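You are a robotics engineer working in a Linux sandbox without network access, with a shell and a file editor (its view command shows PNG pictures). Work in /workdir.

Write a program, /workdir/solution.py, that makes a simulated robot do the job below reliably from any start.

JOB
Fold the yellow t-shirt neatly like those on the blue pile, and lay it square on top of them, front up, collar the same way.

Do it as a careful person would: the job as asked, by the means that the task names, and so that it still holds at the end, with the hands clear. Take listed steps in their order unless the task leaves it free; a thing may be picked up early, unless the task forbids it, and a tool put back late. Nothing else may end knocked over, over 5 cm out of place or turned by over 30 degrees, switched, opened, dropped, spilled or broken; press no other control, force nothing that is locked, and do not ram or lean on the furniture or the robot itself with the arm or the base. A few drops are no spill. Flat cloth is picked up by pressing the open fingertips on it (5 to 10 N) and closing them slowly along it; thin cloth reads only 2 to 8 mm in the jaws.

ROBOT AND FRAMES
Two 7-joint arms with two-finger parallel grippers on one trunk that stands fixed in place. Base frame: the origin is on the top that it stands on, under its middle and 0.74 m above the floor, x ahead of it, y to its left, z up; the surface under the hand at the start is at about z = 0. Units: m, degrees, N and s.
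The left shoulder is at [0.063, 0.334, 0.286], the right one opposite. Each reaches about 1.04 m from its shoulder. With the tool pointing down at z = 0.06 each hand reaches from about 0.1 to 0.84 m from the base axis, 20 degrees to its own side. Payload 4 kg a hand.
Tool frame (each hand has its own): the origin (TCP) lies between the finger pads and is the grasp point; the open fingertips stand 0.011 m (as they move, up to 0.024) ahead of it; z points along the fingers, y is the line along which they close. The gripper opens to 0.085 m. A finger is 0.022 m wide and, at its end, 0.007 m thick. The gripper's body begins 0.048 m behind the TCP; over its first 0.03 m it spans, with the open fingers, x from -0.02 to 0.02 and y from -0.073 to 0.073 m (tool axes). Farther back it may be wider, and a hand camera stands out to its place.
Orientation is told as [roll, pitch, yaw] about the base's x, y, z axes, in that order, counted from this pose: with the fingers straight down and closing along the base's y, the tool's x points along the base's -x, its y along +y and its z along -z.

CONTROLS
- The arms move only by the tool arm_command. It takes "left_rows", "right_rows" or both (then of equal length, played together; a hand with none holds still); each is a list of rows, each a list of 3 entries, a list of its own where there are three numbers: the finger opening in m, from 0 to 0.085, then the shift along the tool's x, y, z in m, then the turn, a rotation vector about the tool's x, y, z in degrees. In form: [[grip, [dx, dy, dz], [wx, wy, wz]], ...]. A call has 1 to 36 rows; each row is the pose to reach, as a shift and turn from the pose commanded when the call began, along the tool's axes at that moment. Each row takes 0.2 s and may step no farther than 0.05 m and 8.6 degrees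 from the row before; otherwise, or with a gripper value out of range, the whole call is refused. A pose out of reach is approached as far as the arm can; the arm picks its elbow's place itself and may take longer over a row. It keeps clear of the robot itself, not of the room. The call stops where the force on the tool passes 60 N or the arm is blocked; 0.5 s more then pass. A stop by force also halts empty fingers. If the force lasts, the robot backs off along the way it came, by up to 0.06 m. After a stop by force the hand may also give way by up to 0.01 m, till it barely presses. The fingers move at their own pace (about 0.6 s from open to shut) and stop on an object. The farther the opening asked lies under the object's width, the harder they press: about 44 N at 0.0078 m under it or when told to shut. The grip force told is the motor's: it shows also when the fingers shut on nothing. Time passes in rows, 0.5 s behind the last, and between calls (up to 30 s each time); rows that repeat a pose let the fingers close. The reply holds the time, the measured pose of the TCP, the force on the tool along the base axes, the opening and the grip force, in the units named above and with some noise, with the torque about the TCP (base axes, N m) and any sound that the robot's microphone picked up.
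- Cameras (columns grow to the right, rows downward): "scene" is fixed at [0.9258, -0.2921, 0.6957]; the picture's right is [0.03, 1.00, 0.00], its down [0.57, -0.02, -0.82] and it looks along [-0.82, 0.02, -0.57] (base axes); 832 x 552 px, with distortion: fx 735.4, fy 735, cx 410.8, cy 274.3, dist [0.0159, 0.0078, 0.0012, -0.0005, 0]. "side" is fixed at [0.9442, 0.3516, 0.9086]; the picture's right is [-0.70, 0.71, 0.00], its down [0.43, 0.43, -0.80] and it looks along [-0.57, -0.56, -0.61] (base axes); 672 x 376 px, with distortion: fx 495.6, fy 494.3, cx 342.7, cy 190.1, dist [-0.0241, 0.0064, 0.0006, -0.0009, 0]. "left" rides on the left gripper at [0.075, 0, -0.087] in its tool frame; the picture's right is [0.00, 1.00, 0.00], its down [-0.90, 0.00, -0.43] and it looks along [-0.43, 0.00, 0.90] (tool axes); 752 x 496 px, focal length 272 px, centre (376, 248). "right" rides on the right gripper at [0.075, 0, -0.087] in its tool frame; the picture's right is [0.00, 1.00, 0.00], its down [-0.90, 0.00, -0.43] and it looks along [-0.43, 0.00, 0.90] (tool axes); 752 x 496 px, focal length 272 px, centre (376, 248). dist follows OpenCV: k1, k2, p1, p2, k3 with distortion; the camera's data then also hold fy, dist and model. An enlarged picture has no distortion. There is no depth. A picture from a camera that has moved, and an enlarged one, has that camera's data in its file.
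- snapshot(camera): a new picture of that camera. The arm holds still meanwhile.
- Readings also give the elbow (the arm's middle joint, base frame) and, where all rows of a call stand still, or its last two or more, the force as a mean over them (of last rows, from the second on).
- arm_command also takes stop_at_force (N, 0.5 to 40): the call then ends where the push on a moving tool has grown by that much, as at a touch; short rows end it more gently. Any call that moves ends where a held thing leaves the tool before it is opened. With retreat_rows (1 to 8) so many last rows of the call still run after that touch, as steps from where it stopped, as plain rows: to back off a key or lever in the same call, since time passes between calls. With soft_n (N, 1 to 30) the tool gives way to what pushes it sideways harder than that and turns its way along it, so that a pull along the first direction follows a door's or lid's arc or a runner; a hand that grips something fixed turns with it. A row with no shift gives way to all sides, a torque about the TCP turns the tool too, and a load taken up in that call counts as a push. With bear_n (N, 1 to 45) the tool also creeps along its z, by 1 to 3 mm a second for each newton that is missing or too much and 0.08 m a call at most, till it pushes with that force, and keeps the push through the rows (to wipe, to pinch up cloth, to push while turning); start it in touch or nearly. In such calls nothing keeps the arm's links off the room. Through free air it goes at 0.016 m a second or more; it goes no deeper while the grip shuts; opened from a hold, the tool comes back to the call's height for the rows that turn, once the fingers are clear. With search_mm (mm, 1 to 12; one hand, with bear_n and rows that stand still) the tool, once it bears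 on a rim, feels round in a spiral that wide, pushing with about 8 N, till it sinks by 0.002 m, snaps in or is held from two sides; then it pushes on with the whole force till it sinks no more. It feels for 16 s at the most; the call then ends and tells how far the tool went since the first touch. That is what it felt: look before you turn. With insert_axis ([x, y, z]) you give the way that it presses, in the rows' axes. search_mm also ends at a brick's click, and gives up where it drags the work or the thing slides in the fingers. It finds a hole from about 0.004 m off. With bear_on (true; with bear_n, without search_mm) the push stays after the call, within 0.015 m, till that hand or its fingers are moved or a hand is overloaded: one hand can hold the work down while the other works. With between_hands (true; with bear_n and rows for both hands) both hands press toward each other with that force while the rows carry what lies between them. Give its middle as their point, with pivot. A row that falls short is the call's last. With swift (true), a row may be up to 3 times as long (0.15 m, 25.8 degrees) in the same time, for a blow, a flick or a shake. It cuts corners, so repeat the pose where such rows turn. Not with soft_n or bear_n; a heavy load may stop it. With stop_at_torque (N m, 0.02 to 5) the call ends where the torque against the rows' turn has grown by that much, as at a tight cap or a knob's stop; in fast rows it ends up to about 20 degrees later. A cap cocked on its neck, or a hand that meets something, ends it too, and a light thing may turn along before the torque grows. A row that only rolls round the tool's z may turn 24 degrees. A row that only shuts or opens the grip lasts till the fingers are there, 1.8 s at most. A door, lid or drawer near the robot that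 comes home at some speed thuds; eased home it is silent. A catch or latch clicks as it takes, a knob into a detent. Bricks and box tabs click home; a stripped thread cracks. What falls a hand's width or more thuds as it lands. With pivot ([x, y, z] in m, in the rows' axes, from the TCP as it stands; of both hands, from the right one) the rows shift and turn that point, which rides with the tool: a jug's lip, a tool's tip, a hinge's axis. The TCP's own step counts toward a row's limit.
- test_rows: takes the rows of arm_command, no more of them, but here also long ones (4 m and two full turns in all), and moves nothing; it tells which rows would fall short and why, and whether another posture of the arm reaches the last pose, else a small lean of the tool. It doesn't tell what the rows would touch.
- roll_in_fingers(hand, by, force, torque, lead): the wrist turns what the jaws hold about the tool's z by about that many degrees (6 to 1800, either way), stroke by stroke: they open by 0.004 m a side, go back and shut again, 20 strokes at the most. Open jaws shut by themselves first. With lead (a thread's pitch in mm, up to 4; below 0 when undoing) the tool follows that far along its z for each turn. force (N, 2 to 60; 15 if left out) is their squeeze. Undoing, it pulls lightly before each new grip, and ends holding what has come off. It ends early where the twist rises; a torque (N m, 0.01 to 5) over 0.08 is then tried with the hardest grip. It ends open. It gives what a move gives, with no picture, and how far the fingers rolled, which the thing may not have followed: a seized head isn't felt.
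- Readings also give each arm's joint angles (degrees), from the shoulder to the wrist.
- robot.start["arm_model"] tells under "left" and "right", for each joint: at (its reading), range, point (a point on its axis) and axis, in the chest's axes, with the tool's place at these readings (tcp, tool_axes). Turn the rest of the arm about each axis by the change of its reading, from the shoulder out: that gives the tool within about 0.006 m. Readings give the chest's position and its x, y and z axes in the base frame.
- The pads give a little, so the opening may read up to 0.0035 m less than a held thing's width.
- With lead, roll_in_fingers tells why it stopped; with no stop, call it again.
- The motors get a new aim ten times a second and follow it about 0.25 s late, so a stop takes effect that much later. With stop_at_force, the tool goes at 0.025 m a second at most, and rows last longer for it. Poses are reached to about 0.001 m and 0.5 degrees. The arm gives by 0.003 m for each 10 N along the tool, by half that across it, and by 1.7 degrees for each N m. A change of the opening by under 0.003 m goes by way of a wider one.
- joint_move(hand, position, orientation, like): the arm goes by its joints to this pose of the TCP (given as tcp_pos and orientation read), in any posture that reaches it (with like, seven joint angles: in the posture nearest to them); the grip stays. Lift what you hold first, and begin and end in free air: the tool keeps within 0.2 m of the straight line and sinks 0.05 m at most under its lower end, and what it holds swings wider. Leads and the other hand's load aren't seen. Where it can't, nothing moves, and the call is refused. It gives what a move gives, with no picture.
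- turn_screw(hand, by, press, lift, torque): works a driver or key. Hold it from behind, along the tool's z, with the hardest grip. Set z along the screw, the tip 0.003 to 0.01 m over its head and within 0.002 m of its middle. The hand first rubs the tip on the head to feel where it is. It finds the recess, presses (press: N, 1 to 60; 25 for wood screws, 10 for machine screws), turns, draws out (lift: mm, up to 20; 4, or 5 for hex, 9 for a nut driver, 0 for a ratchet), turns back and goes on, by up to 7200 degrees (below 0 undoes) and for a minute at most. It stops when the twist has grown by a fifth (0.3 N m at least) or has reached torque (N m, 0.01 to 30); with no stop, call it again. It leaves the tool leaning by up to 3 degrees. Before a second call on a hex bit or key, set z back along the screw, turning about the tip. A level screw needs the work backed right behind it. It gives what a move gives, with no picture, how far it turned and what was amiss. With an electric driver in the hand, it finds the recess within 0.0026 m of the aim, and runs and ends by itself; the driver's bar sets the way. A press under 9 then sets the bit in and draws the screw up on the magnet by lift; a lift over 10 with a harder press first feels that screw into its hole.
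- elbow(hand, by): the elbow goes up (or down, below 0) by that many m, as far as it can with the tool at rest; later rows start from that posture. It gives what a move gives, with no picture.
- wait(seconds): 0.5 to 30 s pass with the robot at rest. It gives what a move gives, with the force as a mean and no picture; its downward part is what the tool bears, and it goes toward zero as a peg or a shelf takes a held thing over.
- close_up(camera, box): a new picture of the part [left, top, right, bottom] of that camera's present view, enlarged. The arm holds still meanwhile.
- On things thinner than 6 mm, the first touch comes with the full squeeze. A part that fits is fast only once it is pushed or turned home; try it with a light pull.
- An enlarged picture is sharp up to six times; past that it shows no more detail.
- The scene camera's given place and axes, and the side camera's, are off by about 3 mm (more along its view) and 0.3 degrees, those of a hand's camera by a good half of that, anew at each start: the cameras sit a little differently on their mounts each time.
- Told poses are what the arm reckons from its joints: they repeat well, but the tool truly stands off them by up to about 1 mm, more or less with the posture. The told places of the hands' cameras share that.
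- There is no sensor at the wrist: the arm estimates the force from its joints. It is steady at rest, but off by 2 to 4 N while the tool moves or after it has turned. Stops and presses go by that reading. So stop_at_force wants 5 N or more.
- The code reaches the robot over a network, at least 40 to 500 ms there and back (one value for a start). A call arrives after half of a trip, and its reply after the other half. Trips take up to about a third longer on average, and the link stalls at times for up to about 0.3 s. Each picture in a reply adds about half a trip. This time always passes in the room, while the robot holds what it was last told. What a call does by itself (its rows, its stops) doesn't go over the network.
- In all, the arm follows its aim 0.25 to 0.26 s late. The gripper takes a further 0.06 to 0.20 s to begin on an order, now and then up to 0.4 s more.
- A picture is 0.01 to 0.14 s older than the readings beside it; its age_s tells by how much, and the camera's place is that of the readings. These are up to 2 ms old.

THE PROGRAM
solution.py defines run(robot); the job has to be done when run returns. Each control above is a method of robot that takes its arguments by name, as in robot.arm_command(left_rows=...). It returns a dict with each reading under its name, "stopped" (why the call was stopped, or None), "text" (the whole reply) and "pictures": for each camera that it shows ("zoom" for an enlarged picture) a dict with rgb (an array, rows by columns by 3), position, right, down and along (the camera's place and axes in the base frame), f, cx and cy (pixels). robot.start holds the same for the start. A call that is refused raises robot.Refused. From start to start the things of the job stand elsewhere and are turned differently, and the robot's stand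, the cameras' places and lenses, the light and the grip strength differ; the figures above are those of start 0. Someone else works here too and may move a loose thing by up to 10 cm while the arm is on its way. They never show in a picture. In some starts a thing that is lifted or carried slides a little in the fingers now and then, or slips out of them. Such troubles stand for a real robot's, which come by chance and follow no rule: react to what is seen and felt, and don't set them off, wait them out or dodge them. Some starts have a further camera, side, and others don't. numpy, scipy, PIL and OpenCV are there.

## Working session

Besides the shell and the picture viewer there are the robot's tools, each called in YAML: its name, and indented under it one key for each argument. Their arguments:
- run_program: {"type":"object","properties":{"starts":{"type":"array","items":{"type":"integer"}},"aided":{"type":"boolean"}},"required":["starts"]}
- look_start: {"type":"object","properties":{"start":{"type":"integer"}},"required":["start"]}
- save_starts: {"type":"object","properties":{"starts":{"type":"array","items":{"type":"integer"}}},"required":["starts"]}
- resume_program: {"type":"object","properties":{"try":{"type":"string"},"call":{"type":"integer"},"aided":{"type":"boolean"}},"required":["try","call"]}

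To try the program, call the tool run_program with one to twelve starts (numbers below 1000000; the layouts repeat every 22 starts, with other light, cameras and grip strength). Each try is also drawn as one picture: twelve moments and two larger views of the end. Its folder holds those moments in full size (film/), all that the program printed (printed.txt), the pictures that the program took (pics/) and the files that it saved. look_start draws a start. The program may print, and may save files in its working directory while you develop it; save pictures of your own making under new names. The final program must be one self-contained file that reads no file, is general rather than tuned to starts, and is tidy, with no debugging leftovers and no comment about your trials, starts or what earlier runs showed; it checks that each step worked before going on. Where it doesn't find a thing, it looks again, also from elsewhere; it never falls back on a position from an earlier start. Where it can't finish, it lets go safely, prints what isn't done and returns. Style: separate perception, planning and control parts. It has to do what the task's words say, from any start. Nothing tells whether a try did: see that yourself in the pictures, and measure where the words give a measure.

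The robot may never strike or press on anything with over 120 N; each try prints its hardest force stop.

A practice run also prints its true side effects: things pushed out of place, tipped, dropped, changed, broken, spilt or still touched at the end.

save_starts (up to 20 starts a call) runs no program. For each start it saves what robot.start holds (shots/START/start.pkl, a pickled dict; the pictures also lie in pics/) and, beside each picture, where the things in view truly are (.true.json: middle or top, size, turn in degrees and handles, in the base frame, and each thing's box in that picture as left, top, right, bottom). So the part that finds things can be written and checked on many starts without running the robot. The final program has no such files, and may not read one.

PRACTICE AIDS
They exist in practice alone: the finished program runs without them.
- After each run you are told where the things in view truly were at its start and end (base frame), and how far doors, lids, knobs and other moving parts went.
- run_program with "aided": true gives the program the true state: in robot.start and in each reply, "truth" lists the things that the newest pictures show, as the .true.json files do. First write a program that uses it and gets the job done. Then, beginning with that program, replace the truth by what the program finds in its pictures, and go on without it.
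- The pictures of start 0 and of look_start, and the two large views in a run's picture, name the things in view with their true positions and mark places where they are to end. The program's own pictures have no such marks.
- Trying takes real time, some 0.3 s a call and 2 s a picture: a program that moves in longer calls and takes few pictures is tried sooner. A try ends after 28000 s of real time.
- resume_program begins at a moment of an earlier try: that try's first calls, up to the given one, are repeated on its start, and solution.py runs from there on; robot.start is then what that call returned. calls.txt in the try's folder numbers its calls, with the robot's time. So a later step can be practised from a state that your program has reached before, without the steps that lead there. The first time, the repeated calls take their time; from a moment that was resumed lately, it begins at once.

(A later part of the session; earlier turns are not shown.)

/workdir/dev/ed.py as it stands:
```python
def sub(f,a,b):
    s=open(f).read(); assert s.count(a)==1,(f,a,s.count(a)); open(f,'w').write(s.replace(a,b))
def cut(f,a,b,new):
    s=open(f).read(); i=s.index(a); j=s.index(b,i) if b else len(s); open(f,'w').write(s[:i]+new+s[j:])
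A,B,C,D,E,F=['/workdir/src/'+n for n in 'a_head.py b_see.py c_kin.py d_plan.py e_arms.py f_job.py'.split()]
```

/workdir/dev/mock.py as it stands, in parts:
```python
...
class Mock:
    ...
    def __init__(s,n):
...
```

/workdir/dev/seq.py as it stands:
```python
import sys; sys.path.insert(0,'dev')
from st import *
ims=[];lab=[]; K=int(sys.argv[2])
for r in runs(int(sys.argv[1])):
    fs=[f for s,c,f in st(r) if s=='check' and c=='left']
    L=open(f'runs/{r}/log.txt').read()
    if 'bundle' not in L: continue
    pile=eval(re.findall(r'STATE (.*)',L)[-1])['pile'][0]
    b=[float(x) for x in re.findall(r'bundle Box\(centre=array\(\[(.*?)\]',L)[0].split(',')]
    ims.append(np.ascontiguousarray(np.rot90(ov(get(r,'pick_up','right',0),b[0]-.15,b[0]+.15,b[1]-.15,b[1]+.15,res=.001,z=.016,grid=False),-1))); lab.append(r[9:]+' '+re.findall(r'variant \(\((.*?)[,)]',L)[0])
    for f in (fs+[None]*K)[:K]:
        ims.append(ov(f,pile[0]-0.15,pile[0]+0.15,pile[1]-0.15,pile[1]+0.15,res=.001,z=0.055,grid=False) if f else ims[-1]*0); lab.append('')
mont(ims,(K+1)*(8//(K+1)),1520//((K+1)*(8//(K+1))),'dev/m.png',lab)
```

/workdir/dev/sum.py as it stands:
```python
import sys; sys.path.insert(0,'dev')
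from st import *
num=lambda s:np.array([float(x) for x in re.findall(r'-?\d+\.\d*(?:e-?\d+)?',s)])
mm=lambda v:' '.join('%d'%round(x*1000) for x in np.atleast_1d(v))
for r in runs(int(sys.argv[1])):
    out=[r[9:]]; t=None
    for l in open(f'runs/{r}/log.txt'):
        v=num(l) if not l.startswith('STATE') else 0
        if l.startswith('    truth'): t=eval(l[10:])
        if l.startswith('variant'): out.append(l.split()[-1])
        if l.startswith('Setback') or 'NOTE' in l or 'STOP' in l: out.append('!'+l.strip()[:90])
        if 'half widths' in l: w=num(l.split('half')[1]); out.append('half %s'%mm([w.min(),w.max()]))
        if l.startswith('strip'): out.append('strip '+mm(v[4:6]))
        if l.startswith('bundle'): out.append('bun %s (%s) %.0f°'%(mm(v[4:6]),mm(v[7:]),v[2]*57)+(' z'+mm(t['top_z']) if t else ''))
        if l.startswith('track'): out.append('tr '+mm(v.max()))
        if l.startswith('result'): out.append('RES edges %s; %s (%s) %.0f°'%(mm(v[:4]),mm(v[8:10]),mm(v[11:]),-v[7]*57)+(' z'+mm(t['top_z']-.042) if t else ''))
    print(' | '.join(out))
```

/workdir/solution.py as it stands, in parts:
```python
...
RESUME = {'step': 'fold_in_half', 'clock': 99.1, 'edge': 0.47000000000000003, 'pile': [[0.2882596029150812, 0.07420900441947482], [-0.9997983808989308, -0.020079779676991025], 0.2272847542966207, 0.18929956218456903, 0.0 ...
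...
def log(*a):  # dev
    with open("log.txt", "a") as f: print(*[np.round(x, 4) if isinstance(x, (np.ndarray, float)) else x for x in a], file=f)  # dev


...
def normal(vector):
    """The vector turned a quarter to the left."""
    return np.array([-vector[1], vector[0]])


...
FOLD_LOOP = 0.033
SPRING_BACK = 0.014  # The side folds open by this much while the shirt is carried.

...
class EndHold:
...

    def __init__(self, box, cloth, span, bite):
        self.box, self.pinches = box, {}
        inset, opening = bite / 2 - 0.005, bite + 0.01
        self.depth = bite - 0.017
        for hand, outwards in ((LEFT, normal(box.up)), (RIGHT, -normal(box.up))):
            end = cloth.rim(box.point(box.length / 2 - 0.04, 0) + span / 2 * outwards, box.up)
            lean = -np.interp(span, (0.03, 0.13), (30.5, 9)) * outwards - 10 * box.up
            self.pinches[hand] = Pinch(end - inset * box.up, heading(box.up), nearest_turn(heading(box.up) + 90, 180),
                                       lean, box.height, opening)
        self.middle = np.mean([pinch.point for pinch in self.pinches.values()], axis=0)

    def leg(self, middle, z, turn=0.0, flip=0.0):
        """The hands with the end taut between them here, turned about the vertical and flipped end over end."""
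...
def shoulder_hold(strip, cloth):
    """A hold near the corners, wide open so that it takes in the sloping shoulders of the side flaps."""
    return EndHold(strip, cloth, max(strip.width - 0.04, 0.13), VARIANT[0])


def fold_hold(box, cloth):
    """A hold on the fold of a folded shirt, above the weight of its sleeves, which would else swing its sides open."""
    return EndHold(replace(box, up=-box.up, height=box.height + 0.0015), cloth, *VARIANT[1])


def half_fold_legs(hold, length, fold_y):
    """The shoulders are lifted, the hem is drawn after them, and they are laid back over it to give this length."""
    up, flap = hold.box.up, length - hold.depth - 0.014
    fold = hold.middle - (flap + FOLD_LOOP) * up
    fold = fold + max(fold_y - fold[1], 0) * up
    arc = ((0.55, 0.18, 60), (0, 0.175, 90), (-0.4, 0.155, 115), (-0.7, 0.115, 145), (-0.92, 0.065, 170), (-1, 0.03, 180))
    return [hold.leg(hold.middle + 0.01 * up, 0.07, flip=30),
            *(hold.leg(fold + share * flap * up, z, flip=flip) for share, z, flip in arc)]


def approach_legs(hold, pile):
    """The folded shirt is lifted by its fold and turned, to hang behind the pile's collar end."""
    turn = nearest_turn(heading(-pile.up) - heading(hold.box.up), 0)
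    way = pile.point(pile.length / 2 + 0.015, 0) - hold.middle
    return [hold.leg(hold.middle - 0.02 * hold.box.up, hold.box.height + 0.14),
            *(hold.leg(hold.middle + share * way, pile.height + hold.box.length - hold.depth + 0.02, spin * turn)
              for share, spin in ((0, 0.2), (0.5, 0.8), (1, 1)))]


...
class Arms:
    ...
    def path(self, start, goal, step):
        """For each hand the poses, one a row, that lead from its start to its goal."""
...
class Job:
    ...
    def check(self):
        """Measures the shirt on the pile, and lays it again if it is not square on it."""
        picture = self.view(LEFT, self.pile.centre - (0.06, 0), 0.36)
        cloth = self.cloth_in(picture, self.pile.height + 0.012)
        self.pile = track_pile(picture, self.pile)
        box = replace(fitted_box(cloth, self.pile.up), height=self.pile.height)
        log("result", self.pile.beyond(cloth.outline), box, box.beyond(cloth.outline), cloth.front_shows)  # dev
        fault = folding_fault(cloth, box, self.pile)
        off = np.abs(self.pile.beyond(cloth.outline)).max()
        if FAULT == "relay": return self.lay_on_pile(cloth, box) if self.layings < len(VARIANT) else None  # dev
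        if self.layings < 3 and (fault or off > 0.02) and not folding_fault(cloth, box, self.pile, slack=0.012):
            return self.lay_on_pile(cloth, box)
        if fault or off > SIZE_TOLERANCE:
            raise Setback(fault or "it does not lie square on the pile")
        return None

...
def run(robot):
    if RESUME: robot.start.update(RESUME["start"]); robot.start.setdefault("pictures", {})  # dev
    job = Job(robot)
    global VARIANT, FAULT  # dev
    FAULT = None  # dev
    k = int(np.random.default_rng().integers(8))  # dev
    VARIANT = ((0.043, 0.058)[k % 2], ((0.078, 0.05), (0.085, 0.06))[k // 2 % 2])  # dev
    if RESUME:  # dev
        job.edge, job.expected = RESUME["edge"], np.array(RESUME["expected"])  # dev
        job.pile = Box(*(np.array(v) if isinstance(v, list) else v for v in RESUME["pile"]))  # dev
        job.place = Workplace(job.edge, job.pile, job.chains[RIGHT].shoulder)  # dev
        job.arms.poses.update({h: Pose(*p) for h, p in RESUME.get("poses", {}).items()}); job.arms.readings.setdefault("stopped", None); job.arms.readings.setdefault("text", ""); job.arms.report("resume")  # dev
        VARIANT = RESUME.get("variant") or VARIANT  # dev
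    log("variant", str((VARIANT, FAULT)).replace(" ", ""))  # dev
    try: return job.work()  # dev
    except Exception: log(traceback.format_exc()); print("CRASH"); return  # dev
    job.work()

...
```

```bash
cd /workdir && cat > dev/e5.py <<'EOF'
import sys; sys.path.insert(0,'dev')
from ed import *
sub(D,'SPRING_BACK = 0.014  # The side folds open by this much while the shirt is carried.','SPRING_BACK = 0.008  # The side folds open by this much while the shirt is carried.\nSHOULDER_BITE, FOLD_BITE, FOLD_SPAN = 0.052, 0.05, 0.08\nSWERVE = 0.035')
sub(D,'''    def __init__(self, box, cloth, span, bite):
        self.box, self.pinches = box, {}
        inset, opening = bite / 2 - 0.005, bite + 0.01
''','''    def __init__(self, box, cloth, span, bite, margin):
        """One finger of each hand comes down a bite inside the end, the other one a margin outside it."""
        self.box, self.pinches = box, {}
        inset, opening = (bite - margin) / 2, bite + margin
''')
sub(D,'0.13), VARIANT[0])','0.13), SHOULDER_BITE, 0.007)')
sub(D,'cloth, *VARIANT[1])','cloth, FOLD_SPAN, FOLD_BITE, 0.01)')
cut(D,'def half_fold_legs','def approach_legs','''def half_fold_legs(hold, length, fold_y):
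    """The shoulders are lifted, the hem is drawn after them, and they are laid back over it to give this length.

    On the way down they swerve towards the robot, so that a drooping sleeve lands on the shirt and not beside it.
    """
    up, flap = hold.box.up, length - hold.depth - 0.009
    fold = hold.middle - (flap + FOLD_LOOP) * up
    fold = fold + max(fold_y - fold[1], 0) * up
    arc = ((0.55, 0, 0.18, 60), (0, 0.4, 0.175, 90), (-0.4, 1, 0.155, 115), (-0.7, 1, 0.115, 145),
           (-0.92, 0.35, 0.065, 170), (-1, 0, 0.03, 180))
    return [hold.leg(hold.middle + 0.01 * up, 0.07, flip=30),
            *(hold.leg(fold + share * flap * up + aside * SWERVE * normal(up), z, flip=flip) for share, aside, z, flip in arc)]


''')
cut(F,'    k = int(np.random','    if RESUME:  # dev\n        job.edge','''    k = int(np.random.default_rng().integers(8))  # dev
    VARIANT = dict(SWERVE=(0, 0.035)[k % 2])  # dev
''')
sub(F,'''    log("variant", str(''','''    globals().update(VARIANT)  # dev
    log("variant", str(''')
sub(F,'self.layings < len(VARIANT) else','self.layings < 3 else')
EOF
python3 dev/e5.py && sed -i "s/re.findall(r'variant \\\\(\\\\((.\*?)\[,)\]',L)\[0\]/re.findall(r'variant (.*)',L)[0][-14:]/" dev/seq.py && grep -n variant dev/seq.py && python3 build.py final && grep -n "VARIANT\|log(" solution.py; python3 build.py && python3 dev/mock.py 0 4 7 | tail -12
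```

```text
10:    ims.append(np.ascontiguousarray(np.rot90(ov(get(r,'pick_up','right',0),b[0]-.15,b[0]+.15,b[1]-.15,b[1]+.15,res=.001,z=.016,grid=False),-1))); lab.append(r[9:]+' '+re.findall(r'variant (.*)',L)[0][-14:])
1279 lines
162:    smooth = cv2.blur(np.log(view.rgb), (25, 2))
260:    shade = np.log(sample(cloth.view.rgb[..., 0], points))
448:    shades = [np.log(np.float32(picture["rgb"]).sum(2) + 10) for picture in pictures]
1342 lines
Done: the shirt lies folded on the pile.
0 t=132 {('pick_up', 'arms'): 0.018}
Done: the shirt lies folded on the pile.
4 t=133 {('pick_up', 'arms'): 0.016}
Done: the shirt lies folded on the pile.
7 t=134 {('pick_up', 'arms'): 0.018}
```

run_program:
  starts: [220,221,222,223,224,225,226,227,228,229,230,231]

```text
start 220: the program ran to its end; ended at 164 s after 70 calls; force stops 0; side effects: none; picture: runs/037_start220/film.png
truly, at the start (base frame, m): yellow t-shirt middle [0.286, -0.251, 0.035], its own corners (two of the hem, then the upper outer ends) [[0.33, -0.236, 0.003], [0.288, -0.239, 0.001], [0.225, -0.191, 0.001], [0.328, -0.347, 0.001]], the middle of its top edge [0.237, -0.277, 0.007], 21% lying open; folded blue t-shirt middle [0.339, 0.125, 0.031], turned 91.0 degrees; folded blue t-shirt middle [0.34, 0.134, 0.01], turned 89.0 degrees
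truly, at the end (base frame, m): yellow t-shirt middle [0.356, 0.129, 0.055], its own corners (two of the hem, then the upper outer ends) [[0.298, 0.075, 0.061], [0.305, 0.127, 0.055], [0.297, 0.113, 0.064], [0.323, 0.174, 0.051]], the middle of its top edge [0.237, 0.124, 0.043], 29% lying open; folded blue t-shirt middle [0.342, 0.126, 0.031], turned 91.0 degrees; folded blue t-shirt middle [0.343, 0.135, 0.01], turned 88.0 degrees
Done: the shirt lies folded on the pile.

start 221: the program ran to its end; ended at 155 s after 71 calls; force stops 0; side effects: none; picture: runs/037_start221/film.png
truly, at the start (base frame, m): yellow t-shirt middle [0.3, -0.295, 0.035], its own corners (two of the hem, then the upper outer ends) [[0.346, -0.299, 0.003], [0.307, -0.284, 0.001], [0.269, -0.216, 0.001], [0.299, -0.4, 0.001]], the middle of its top edge [0.245, -0.299, 0.007], 21% lying open; folded blue t-shirt middle [0.289, 0.125, 0.031], turned 91.0 degrees; folded blue t-shirt middle [0.29, 0.133, 0.01], turned 89.0 degrees
truly, at the end (base frame, m): yellow t-shirt middle [0.31, 0.122, 0.055], its own corners (two of the hem, then the upper outer ends) [[0.247, 0.074, 0.059], [0.242, 0.119, 0.057], [0.272, 0.1, 0.071], [0.265, 0.115, 0.049]], the middle of its top edge [0.199, 0.127, 0.043], 28% lying open; folded blue t-shirt middle [0.293, 0.125, 0.031], turned 92.0 degrees; folded blue t-shirt middle [0.294, 0.133, 0.01], turned 90.0 degrees
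Done: the shirt lies folded on the pile.

start 222: the program ran to its end; ended at 154 s after 79 calls; force stops 0; side effects: none; picture: runs/037_start222/film.png
truly, at the start (base frame, m): yellow t-shirt middle [0.388, -0.288, 0.035], its own corners (two of the hem, then the upper outer ends) [[0.435, -0.287, 0.003], [0.394, -0.277, 0.001], [0.349, -0.212, 0.001], [0.398, -0.393, 0.001]], the middle of its top edge [0.334, -0.298, 0.007], 20% lying open; folded blue t-shirt middle [0.339, 0.125, 0.031], turned 91.0 degrees; folded blue t-shirt middle [0.34, 0.134, 0.01], turned 89.0 degrees
truly, at the end (base frame, m): yellow t-shirt middle [0.359, 0.125, 0.054], its own corners (two of the hem, then the upper outer ends) [[0.296, 0.099, 0.054], [0.3, 0.13, 0.051], [0.305, 0.1, 0.062], [0.317, 0.051, 0.051]], the middle of its top edge [0.241, 0.119, 0.043], 30% lying open; folded blue t-shirt middle [0.34, 0.125, 0.031], turned 91.0 degrees; folded blue t-shirt middle [0.341, 0.134, 0.01], turned 88.0 degrees
Done: the shirt lies folded on the pile.

start 223: the program ran to its end; ended at 167 s after 69 calls; force stops 0; side effects: none; picture: runs/037_start223/film.png
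truly, at the start (base frame, m): yellow t-shirt middle [0.292, -0.099, 0.035], its own corners (two of the hem, then the upper outer ends) [[0.334, -0.079, 0.003], [0.293, -0.086, 0.001], [0.225, -0.046, 0.001], [0.344, -0.19, 0.001]], the middle of its top edge [0.246, -0.13, 0.007], 21% lying open
truly, at the end (base frame, m): yellow t-shirt middle [0.304, 0.28, 0.056], its own corners (two of the hem, then the upper outer ends) [[0.228, 0.253, 0.052], [0.224, 0.283, 0.059], [0.303, 0.283, 0.054], [0.28, 0.239, 0.051]], the middle of its top edge [0.195, 0.289, 0.043], 27% lying open; folded blue t-shirt middle [0.295, 0.276, 0.031], turned 92.0 degrees; folded blue t-shirt middle [0.295, 0.284, 0.01], turned 89.0 degrees
Done: the shirt lies folded on the pile.

start 224: the program ran to its end; ended at 181 s after 72 calls; force stops 0; side effects: none; picture: runs/037_start224/film.png
truly, at the start (base frame, m): yellow t-shirt middle [0.26, -0.254, 0.035], its own corners (two of the hem, then the upper outer ends) [[0.305, -0.243, 0.003], [0.263, -0.241, 0.001], [0.205, -0.188, 0.001], [0.292, -0.353, 0.001]], the middle of its top edge [0.209, -0.275, 0.007], 21% lying open; folded blue t-shirt middle [0.239, 0.075, 0.031], turned 91.0 degrees; folded blue t-shirt middle [0.24, 0.083, 0.01], turned 89.0 degrees
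truly, at the end (base frame, m): yellow t-shirt middle [0.252, 0.075, 0.055], its own corners (two of the hem, then the upper outer ends) [[0.175, 0.041, 0.051], [0.188, 0.085, 0.052], [0.237, 0.08, 0.06], [0.19, 0.074, 0.059]], the middle of its top edge [0.138, 0.074, 0.043], 29% lying open; folded blue t-shirt middle [0.242, 0.075, 0.031], turned 91.0 degrees; folded blue t-shirt middle [0.243, 0.083, 0.01], turned 89.0 degrees
Done: the shirt lies folded on the pile.

start 225: the program ran to its end; ended at 167 s after 71 calls; force stops 0; side effects: none; picture: runs/037_start225/film.png
truly, at the start (base frame, m): yellow t-shirt middle [0.334, -0.189, 0.035], its own corners (two of the hem, then the upper outer ends) [[0.379, -0.202, 0.003], [0.343, -0.18, 0.001], [0.32, -0.105, 0.001], [0.312, -0.291, 0.001]], the middle of its top edge [0.279, -0.181, 0.007], 20% lying open; folded blue t-shirt middle [0.339, 0.225, 0.031], turned 91.0 degrees; folded blue t-shirt middle [0.34, 0.234, 0.01], turned 89.0 degrees
truly, at the end (base frame, m): yellow t-shirt middle [0.35, 0.23, 0.054], its own corners (two of the hem, then the upper outer ends) [[0.306, 0.197, 0.051], [0.292, 0.253, 0.048], [0.263, 0.222, 0.05], [0.299, 0.182, 0.048]], the middle of its top edge [0.222, 0.214, 0.044], 31% lying open; folded blue t-shirt middle [0.341, 0.225, 0.031], turned 91.0 degrees; folded blue t-shirt middle [0.342, 0.233, 0.01], turned 89.0 degrees
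Done: the shirt lies folded on the pile.

start 226: the program ran to its end; ended at 152 s after 70 calls; force stops 0; side effects: none; picture: runs/037_start226/film.png
truly, at the start (base frame, m): yellow t-shirt middle [0.261, -0.32, 0.035], its own corners (two of the hem, then the upper outer ends) [[0.305, -0.334, 0.003], [0.27, -0.311, 0.001], [0.248, -0.236, 0.001], [0.238, -0.422, 0.001]], the middle of its top edge [0.206, -0.312, 0.007], 21% lying open; folded blue t-shirt middle [0.339, 0.025, 0.031], turned 91.0 degrees; folded blue t-shirt middle [0.34, 0.033, 0.01], turned 89.0 degrees
truly, at the end (base frame, m): yellow t-shirt middle [0.354, 0.023, 0.055], its own corners (two of the hem, then the upper outer ends) [[0.295, -0.008, 0.048], [0.301, 0.014, 0.047], [0.294, -0.003, 0.066], [0.291, -0.012, 0.058]], the middle of its top edge [0.236, 0.033, 0.043], 29% lying open; folded blue t-shirt middle [0.345, 0.025, 0.031], turned 91.0 degrees; folded blue t-shirt middle [0.346, 0.034, 0.01], turned 89.0 degrees
Done: the shirt lies folded on the pile.

start 227: the program ran to its end; ended at 176 s after 71 calls; force stops 0; side effects: none; picture: runs/037_start227/film.png
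truly, at the start (base frame, m): yellow t-shirt middle [0.324, -0.065, 0.035], its own corners (two of the hem, then the upper outer ends) [[0.368, -0.052, 0.003], [0.327, -0.052, 0.001], [0.267, 0.0, 0.001], [0.358, -0.163, 0.001]], the middle of its top edge [0.273, -0.087, 0.007], 21% lying open; folded blue t-shirt middle [0.339, 0.325, 0.031], turned 91.0 degrees; folded blue t-shirt middle [0.34, 0.334, 0.01], turned 89.0 degrees
truly, at the end (base frame, m): yellow t-shirt middle [0.351, 0.332, 0.055], its own corners (two of the hem, then the upper outer ends) [[0.282, 0.295, 0.055], [0.313, 0.345, 0.054], [0.268, 0.321, 0.049], [0.321, 0.278, 0.051]], the middle of its top edge [0.235, 0.322, 0.043], 29% lying open; folded blue t-shirt middle [0.342, 0.326, 0.031], turned 91.0 degrees; folded blue t-shirt middle [0.343, 0.334, 0.01], turned 89.0 degrees
Done: the shirt lies folded on the pile.

start 228: the program ran to its end; ended at 155 s after 71 calls; force stops 0; side effects: none; picture: runs/037_start228/film.png
truly, at the start (base frame, m): yellow t-shirt middle [0.346, 0.007, 0.035], its own corners (two of the hem, then the upper outer ends) [[0.392, 0.004, 0.003], [0.353, 0.018, 0.001], [0.314, 0.086, 0.001], [0.347, -0.098, 0.001]], the middle of its top edge [0.291, 0.003, 0.007], 21% lying open; folded blue t-shirt middle [0.339, 0.325, 0.031], turned 91.0 degrees; folded blue t-shirt middle [0.34, 0.334, 0.01], turned 89.0 degrees
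truly, at the end (base frame, m): yellow t-shirt middle [0.349, 0.322, 0.055], its own corners (two of the hem, then the upper outer ends) [[0.288, 0.29, 0.049], [0.3, 0.318, 0.047], [0.293, 0.307, 0.068], [0.302, 0.244, 0.053]], the middle of its top edge [0.229, 0.313, 0.043], 28% lying open; folded blue t-shirt middle [0.342, 0.325, 0.031], turned 91.0 degrees; folded blue t-shirt middle [0.343, 0.333, 0.01], turned 89.0 degrees
Done: the shirt lies folded on the pile.

start 229: the program ran to its end; ended at 245 s after 98 calls; force stops 0; side effects: none; picture: runs/037_start229/film.png
truly, at the start (base frame, m): yellow t-shirt middle [0.298, -0.066, 0.035], its own corners (two of the hem, then the upper outer ends) [[0.339, -0.044, 0.003], [0.298, -0.053, 0.001], [0.228, -0.017, 0.001], [0.355, -0.154, 0.001]], the middle of its top edge [0.254, -0.1, 0.006], 20% lying open; folded blue t-shirt middle [0.289, 0.275, 0.031], turned 91.0 degrees
truly, at the end (base frame, m): yellow t-shirt middle [0.193, -0.156, 0.014], its own corners (two of the hem, then the upper outer ends) [[0.32, -0.16, 0.002], [0.224, -0.365, 0.009], [0.195, -0.351, 0.02], [0.212, 0.088, 0.009]], the middle of its top edge [0.26, -0.122, 0.006], 38% lying open; folded blue t-shirt middle [0.289, 0.275, 0.031], turned 91.0 degrees; folded blue t-shirt middle [0.29, 0.283, 0.01], turned 89.0 degrees
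Setback in pick_up: a move ended early (stopped in row 3 (left hand): the arm was blocked (arm near the robot's body); the commanded pose is now the measured one).
Setback in take_hem: the hem does not lie straight.
GAVE UP

start 230: the program ran to its end; ended at 155 s after 71 calls; force stops 0; side effects: none; picture: runs/037_start230/film.png
truly, at the start (base frame, m): yellow t-shirt middle [0.323, -0.243, 0.035], its own corners (two of the hem, then the upper outer ends) [[0.369, -0.249, 0.003], [0.331, -0.233, 0.001], [0.296, -0.162, 0.001], [0.317, -0.348, 0.001]], the middle of its top edge [0.268, -0.244, 0.007], 21% lying open; folded blue t-shirt middle [0.289, 0.175, 0.031], turned 91.0 degrees; folded blue t-shirt middle [0.29, 0.183, 0.01], turned 89.0 degrees
truly, at the end (base frame, m): yellow t-shirt middle [0.297, 0.179, 0.054], its own corners (two of the hem, then the upper outer ends) [[0.216, 0.127, 0.051], [0.215, 0.174, 0.058], [0.285, 0.224, 0.05], [0.248, 0.144, 0.051]], the middle of its top edge [0.191, 0.183, 0.043], 29% lying open; folded blue t-shirt middle [0.297, 0.175, 0.031], turned 92.0 degrees; folded blue t-shirt middle [0.298, 0.184, 0.01], turned 89.0 degrees
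Done: the shirt lies folded on the pile.

start 231: the program ran to its end; ended at 182 s after 70 calls; force stops 0; side effects: none; picture: runs/037_start231/film.png
truly, at the start (base frame, m): yellow t-shirt middle [0.322, -0.395, 0.035], its own corners (two of the hem, then the upper outer ends) [[0.368, -0.395, 0.003], [0.328, -0.383, 0.001], [0.286, -0.317, 0.001], [0.328, -0.499, 0.001]], the middle of its top edge [0.267, -0.402, 0.007], 21% lying open; folded blue t-shirt middle [0.339, 0.025, 0.031], turned 91.0 degrees; folded blue t-shirt middle [0.34, 0.034, 0.01], turned 89.0 degrees
truly, at the end (base frame, m): yellow t-shirt middle [0.349, 0.021, 0.054], its own corners (two of the hem, then the upper outer ends) [[0.298, 0.013, 0.054], [0.295, 0.055, 0.055], [0.271, -0.003, 0.053], [0.321, -0.067, 0.042]], the middle of its top edge [0.223, 0.0, 0.042], 31% lying open; folded blue t-shirt middle [0.341, 0.025, 0.031], turned 91.0 degrees; folded blue t-shirt middle [0.342, 0.033, 0.01], turned 89.0 degrees
Done: the shirt lies folded on the pile.
```

```bash
cd /workdir && python3 dev/sum.py 37; python3 dev/seq.py 37 1; grep -n "===== pick_up" -A40 runs/037_start229/log.txt | cut -c1-220 | head -60
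```

```text
220 | ({'SWERVE':0.035},None) | half 94 98 | strip 422 178 | bun 227 192 (7 -1 1 0) 3° | tr 1 | RES edges 0 -2 3 11; 219 193 (11 6 0 2) -5°
221 | ({'SWERVE':0.035},None) | half 89 98 | strip 419 178 | bun 220 196 (11 1 2 0) 4° | tr 2 | RES edges -8 0 6 5; 209 199 (10 1 1 1) -0°
222 | ({'SWERVE':0},None) | half 87 97 | strip 422 184 | bun 228 184 (10 0 5 4) 2° | tr 1 | RES edges -4 5 4 6; 221 197 (9 2 1 2) 1°
223 | ({'SWERVE':0.035},None) | half 86 94 | strip 424 182 | bun 222 191 (10 1 0 3) 5° | tr -2 | tr 4 | RES edges -10 -9 -5 6; 202 189 (12 2 2 0) -1°
224 | ({'SWERVE':0.035},None) | half 80 96 | strip 420 186 | bun 228 192 (7 1 1 2) 4° | tr 1 | RES edges -1 -5 10 1; 210 198 (9 0 3 1) 3°
225 | ({'SWERVE':0.035},None) | half 86 93 | strip 418 176 | bun 233 186 (11 2 1 7) 7° | tr -1 | RES edges 11 5 -2 10; 232 194 (10 6 4 0) -1°
226 | ({'SWERVE':0.035},None) | half 83 89 | strip 424 178 | bun 226 183 (15 0 1 2) 5° | tr 1 | RES edges 0 0 -2 4; 217 190 (12 4 0 0) -1°
227 | ({'SWERVE':0.035},None) | half 89 93 | strip 424 178 | bun 230 188 (7 0 1 2) 9° | tr -2 | RES edges -2 -4 -4 16; 216 192 (9 5 1 3) -5°
228 | ({'SWERVE':0.035},None) | half 81 91 | strip 419 176 | bun 226 186 (13 2 3 3) 7° | tr 0 | RES edges 8 -1 2 -2; 221 187 (12 3 2 0) 1°
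229 | ({'SWERVE':0},None) | half 85 97 | strip 422 179 | bun 228 185 (9 0 0 1) 4° | tr 3 | ![work/pick_up/lay_on_pile/carry rows 12] t=160.3 wall=1598 STOP=stopped in row 3 (left han | !NOTE ['stops so far: 1', "stopped in row 3 (left hand): the arm was blocked (arm near the  | !Setback in pick_up: a move ended early (stopped in row 3 (left hand): the arm was blocked  | !NOTE ['stops so far: 1'] | !NOTE ['stops so far: 1'] | !NOTE ['stops so far: 1'] | !NOTE ['stops so far: 1'] | !NOTE ['stops so far: 1'] | !NOTE ['stops so far: 1'] | !NOTE ['stops so far: 1'] | !NOTE ['stops so far: 1'] | !NOTE ['stops so far: 1'] | !NOTE ['stops so far: 1'] | !NOTE ['stops so far: 1'] | !NOTE ['stops so far: 1'] | !NOTE ['stops so far: 1'] | !NOTE ['stops so far: 1'] | !NOTE ['stops so far: 1'] | !NOTE ['stops so far: 1'] | !NOTE ['stops so far: 1'] | !NOTE ['stops so far: 1'] | !NOTE ['stops so far: 1'] | !NOTE ['stops so far: 1'] | !NOTE ['stops so far: 1'] | !Setback in take_hem: the hem does not lie straight. | !NOTE ['stops so far: 1'] | !NOTE ['stops so far: 1'] | !NOTE ['stops so far: 1'] | !NOTE ['stops so far: 1']
230 | ({'SWERVE':0.035},None) | half 80 96 | strip 422 184 | bun 219 204 (12 1 1 3) 0° | tr 0 | tr 4 | RES edges 0 -10 6 14; 203 201 (13 6 4 5) -0°
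231 | ({'SWERVE':0},None) | half 84 97 | strip 415 178 | bun 228 180 (12 0 20 1) 3° | tr -4 | RES edges 15 -3 8 -1; 229 196 (11 0 1 2) 3°
172:===== pick_up
173-STATE {'step': 'pick_up', 'clock': 134.3, 'edge': 0.47000000000000003, 'pile': [[0.2949503325796706, 0.27450103876545884], [-0.9997238828724775, -0.02349804277757985], 0.2291830125242135, 0.18932828871688562, 0.03999
174-[work/pick_up/locate_pile/view rows 13] t=137.8 wall=1319
175-    l [0.334 0.274 0.38 ] yaw 180 [-3.  0.] F [-1.9, -1.0, -0.4] gap 0.0853 0.0 q [ 28  -3  16  96   0  90 -12] err 0.0004
176-    r [ 0.361 -0.3    0.33 ] yaw 180 [0. 0.] F [-1.9, -1.3, 2.1] gap 0.0853 0.0 q [-17   0 -22 103   0  77  -5] err 0.0007
177-PIC pick_up left
178-pile Box(centre=array([0.295, 0.274]), up=array([-1.   , -0.023]), length=0.22960629868636387, width=0.18978561377050562, height=0.03999999999999998)
179-[work/pick_up/look/view rows 3] t=140.6 wall=1324
180-    l [0.36  0.175 0.33 ] yaw 180 [0. 0.] F [-2.5, 1.9, -0.3] gap 0.0853 0.1 q [ 35   4   8  98  -1  78 -27] err 0.0001
181-    r [ 0.34  -0.176  0.281] yaw 180 [0. 0.] F [-0.3, 0.5, 1.7] gap 0.0853 0.0 q [ -2   5 -34 107   3  68 -32] err 0.0013
182-PIC pick_up right
183-bundle Box(centre=array([ 0.322, -0.185]), up=array([ 0.066, -0.998]), length=0.2279522692224879, width=0.18500729889007833, height=0.0) [0.009 0.    0.    0.001]
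184-pinch {'left': Pinch(point=array([ 0.276, -0.094]), out=93.7907524638271, yaw=183.79075246382712, lean=array([20.368, -8.672]), level=0.0015, opening=0.060000000000000005), 'right': Pinch(point=array([ 0.356, -0.088]
185-    clearance 0.0191
186-[work/pick_up/lay_on_pile/pinch rows 8] t=143.9 wall=1329
187-    l [ 0.272 -0.092  0.127] yaw 184 [20. -9.] F [-2.2, -0.3, 1.2] gap 0.0608 0.1 q [ 90  28  21 114  16  25 -89] err 0.0009
188-    r [ 0.361 -0.086  0.128] yaw 184 [-19. -11.] F [-1.0, -2.3, 4.0] gap 0.0608 0.1 q [ 19  43 -31  90  15  74 -49] err 0.0006
189-PIC pick_up right
190-    changed 0.0224 seen 1.0
191-    clearance 0.0191
192-[work/pick_up/lay_on_pile/pinch rows 9] t=147.8 wall=1386
193-    l [ 0.272 -0.095  0.032] yaw 184 [20. -9.] F [-2.2, -0.8, 9.5] gap 0.0099 33.1 q [ 90  41  23 118  15   9 -92] err 0.0050
194-    r [ 0.361 -0.086  0.032] yaw 184 [-19. -11.] F [-0.9, -2.3, 12.0] gap 0.0084 35.7 q [ 21  52 -27  94  19  62 -51] err 0.0039
195-    clearance 0.0191
196-[work/pick_up/lay_on_pile/pinch/carry rows 1] t=148.9 wall=1407
197-    l [ 0.272 -0.092  0.043] yaw 184 [20. -9.] F [-2.3, 0.7, 0.9] gap 0.0097 31.8 q [ 90  40  23 118  15  11 -92] err 0.0004
198-    r [ 0.361 -0.086  0.043] yaw 184 [-19. -11.] F [-0.1, -1.6, 3.3] gap 0.008 35.1 q [ 20  51 -28  94  19  64 -51] err 0.0006
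199-    clearance 0.011
200-[work/pick_up/lay_on_pile/carry rows 19] t=153.9 wall=1496
201-    l [0.172 0.322 0.276] yaw 91 [-20. -20.] F [0.6, -6.5, 0.9] gap 0.0088 29.8 q [ 88 -50  58 126  12  88  45] err 0.0002
202-    r [0.174 0.223 0.278] yaw 91 [-21.  20.] F [-2.0, 4.3, 2.8] gap 0.0076 33.9 q [  48   32  -26   80  -15   60 -152] err 0.0025
203-PIC pick_up right
204-track [ 0.001 -0.008 -0.008  0.003]
205-    clearance 0.0296
206-[work/pick_up/lay_on_pile/carry rows 12] t=160.3 wall=1598 STOP=stopped in row 3 (left hand): the arm was blocked (arm near the robot's body); the commanded pose is now the measured one
207-    l [0.169 0.322 0.273] yaw 91 [  0. -20.] F [0.7, -2.0, 0.6] gap 0.0088 29.5 q [ 81 -42  62 127   9  85  58] err 0.2862
208-    r [0.173 0.225 0.269] yaw 91 [-0. 20.] F [2.1, 2.4, 4.1] gap 0.0076 34.6 q [  48   32  -26   80  -15   59 -151] err 0.2824
209-    NOTE ['stops so far: 1', "stopped in row 3 (left hand): the arm was blocked (arm near the robot's body); the commanded pose is now the measured one"]
210-Setback in pick_up: a move ended early (stopped in row 3 (left hand): the arm was blocked (arm near the robot's body); the commanded pose is now the measured one).
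211-    clearance 0.0269
212-[work/let_go/release rows 4] t=162.4 wall=1627
```

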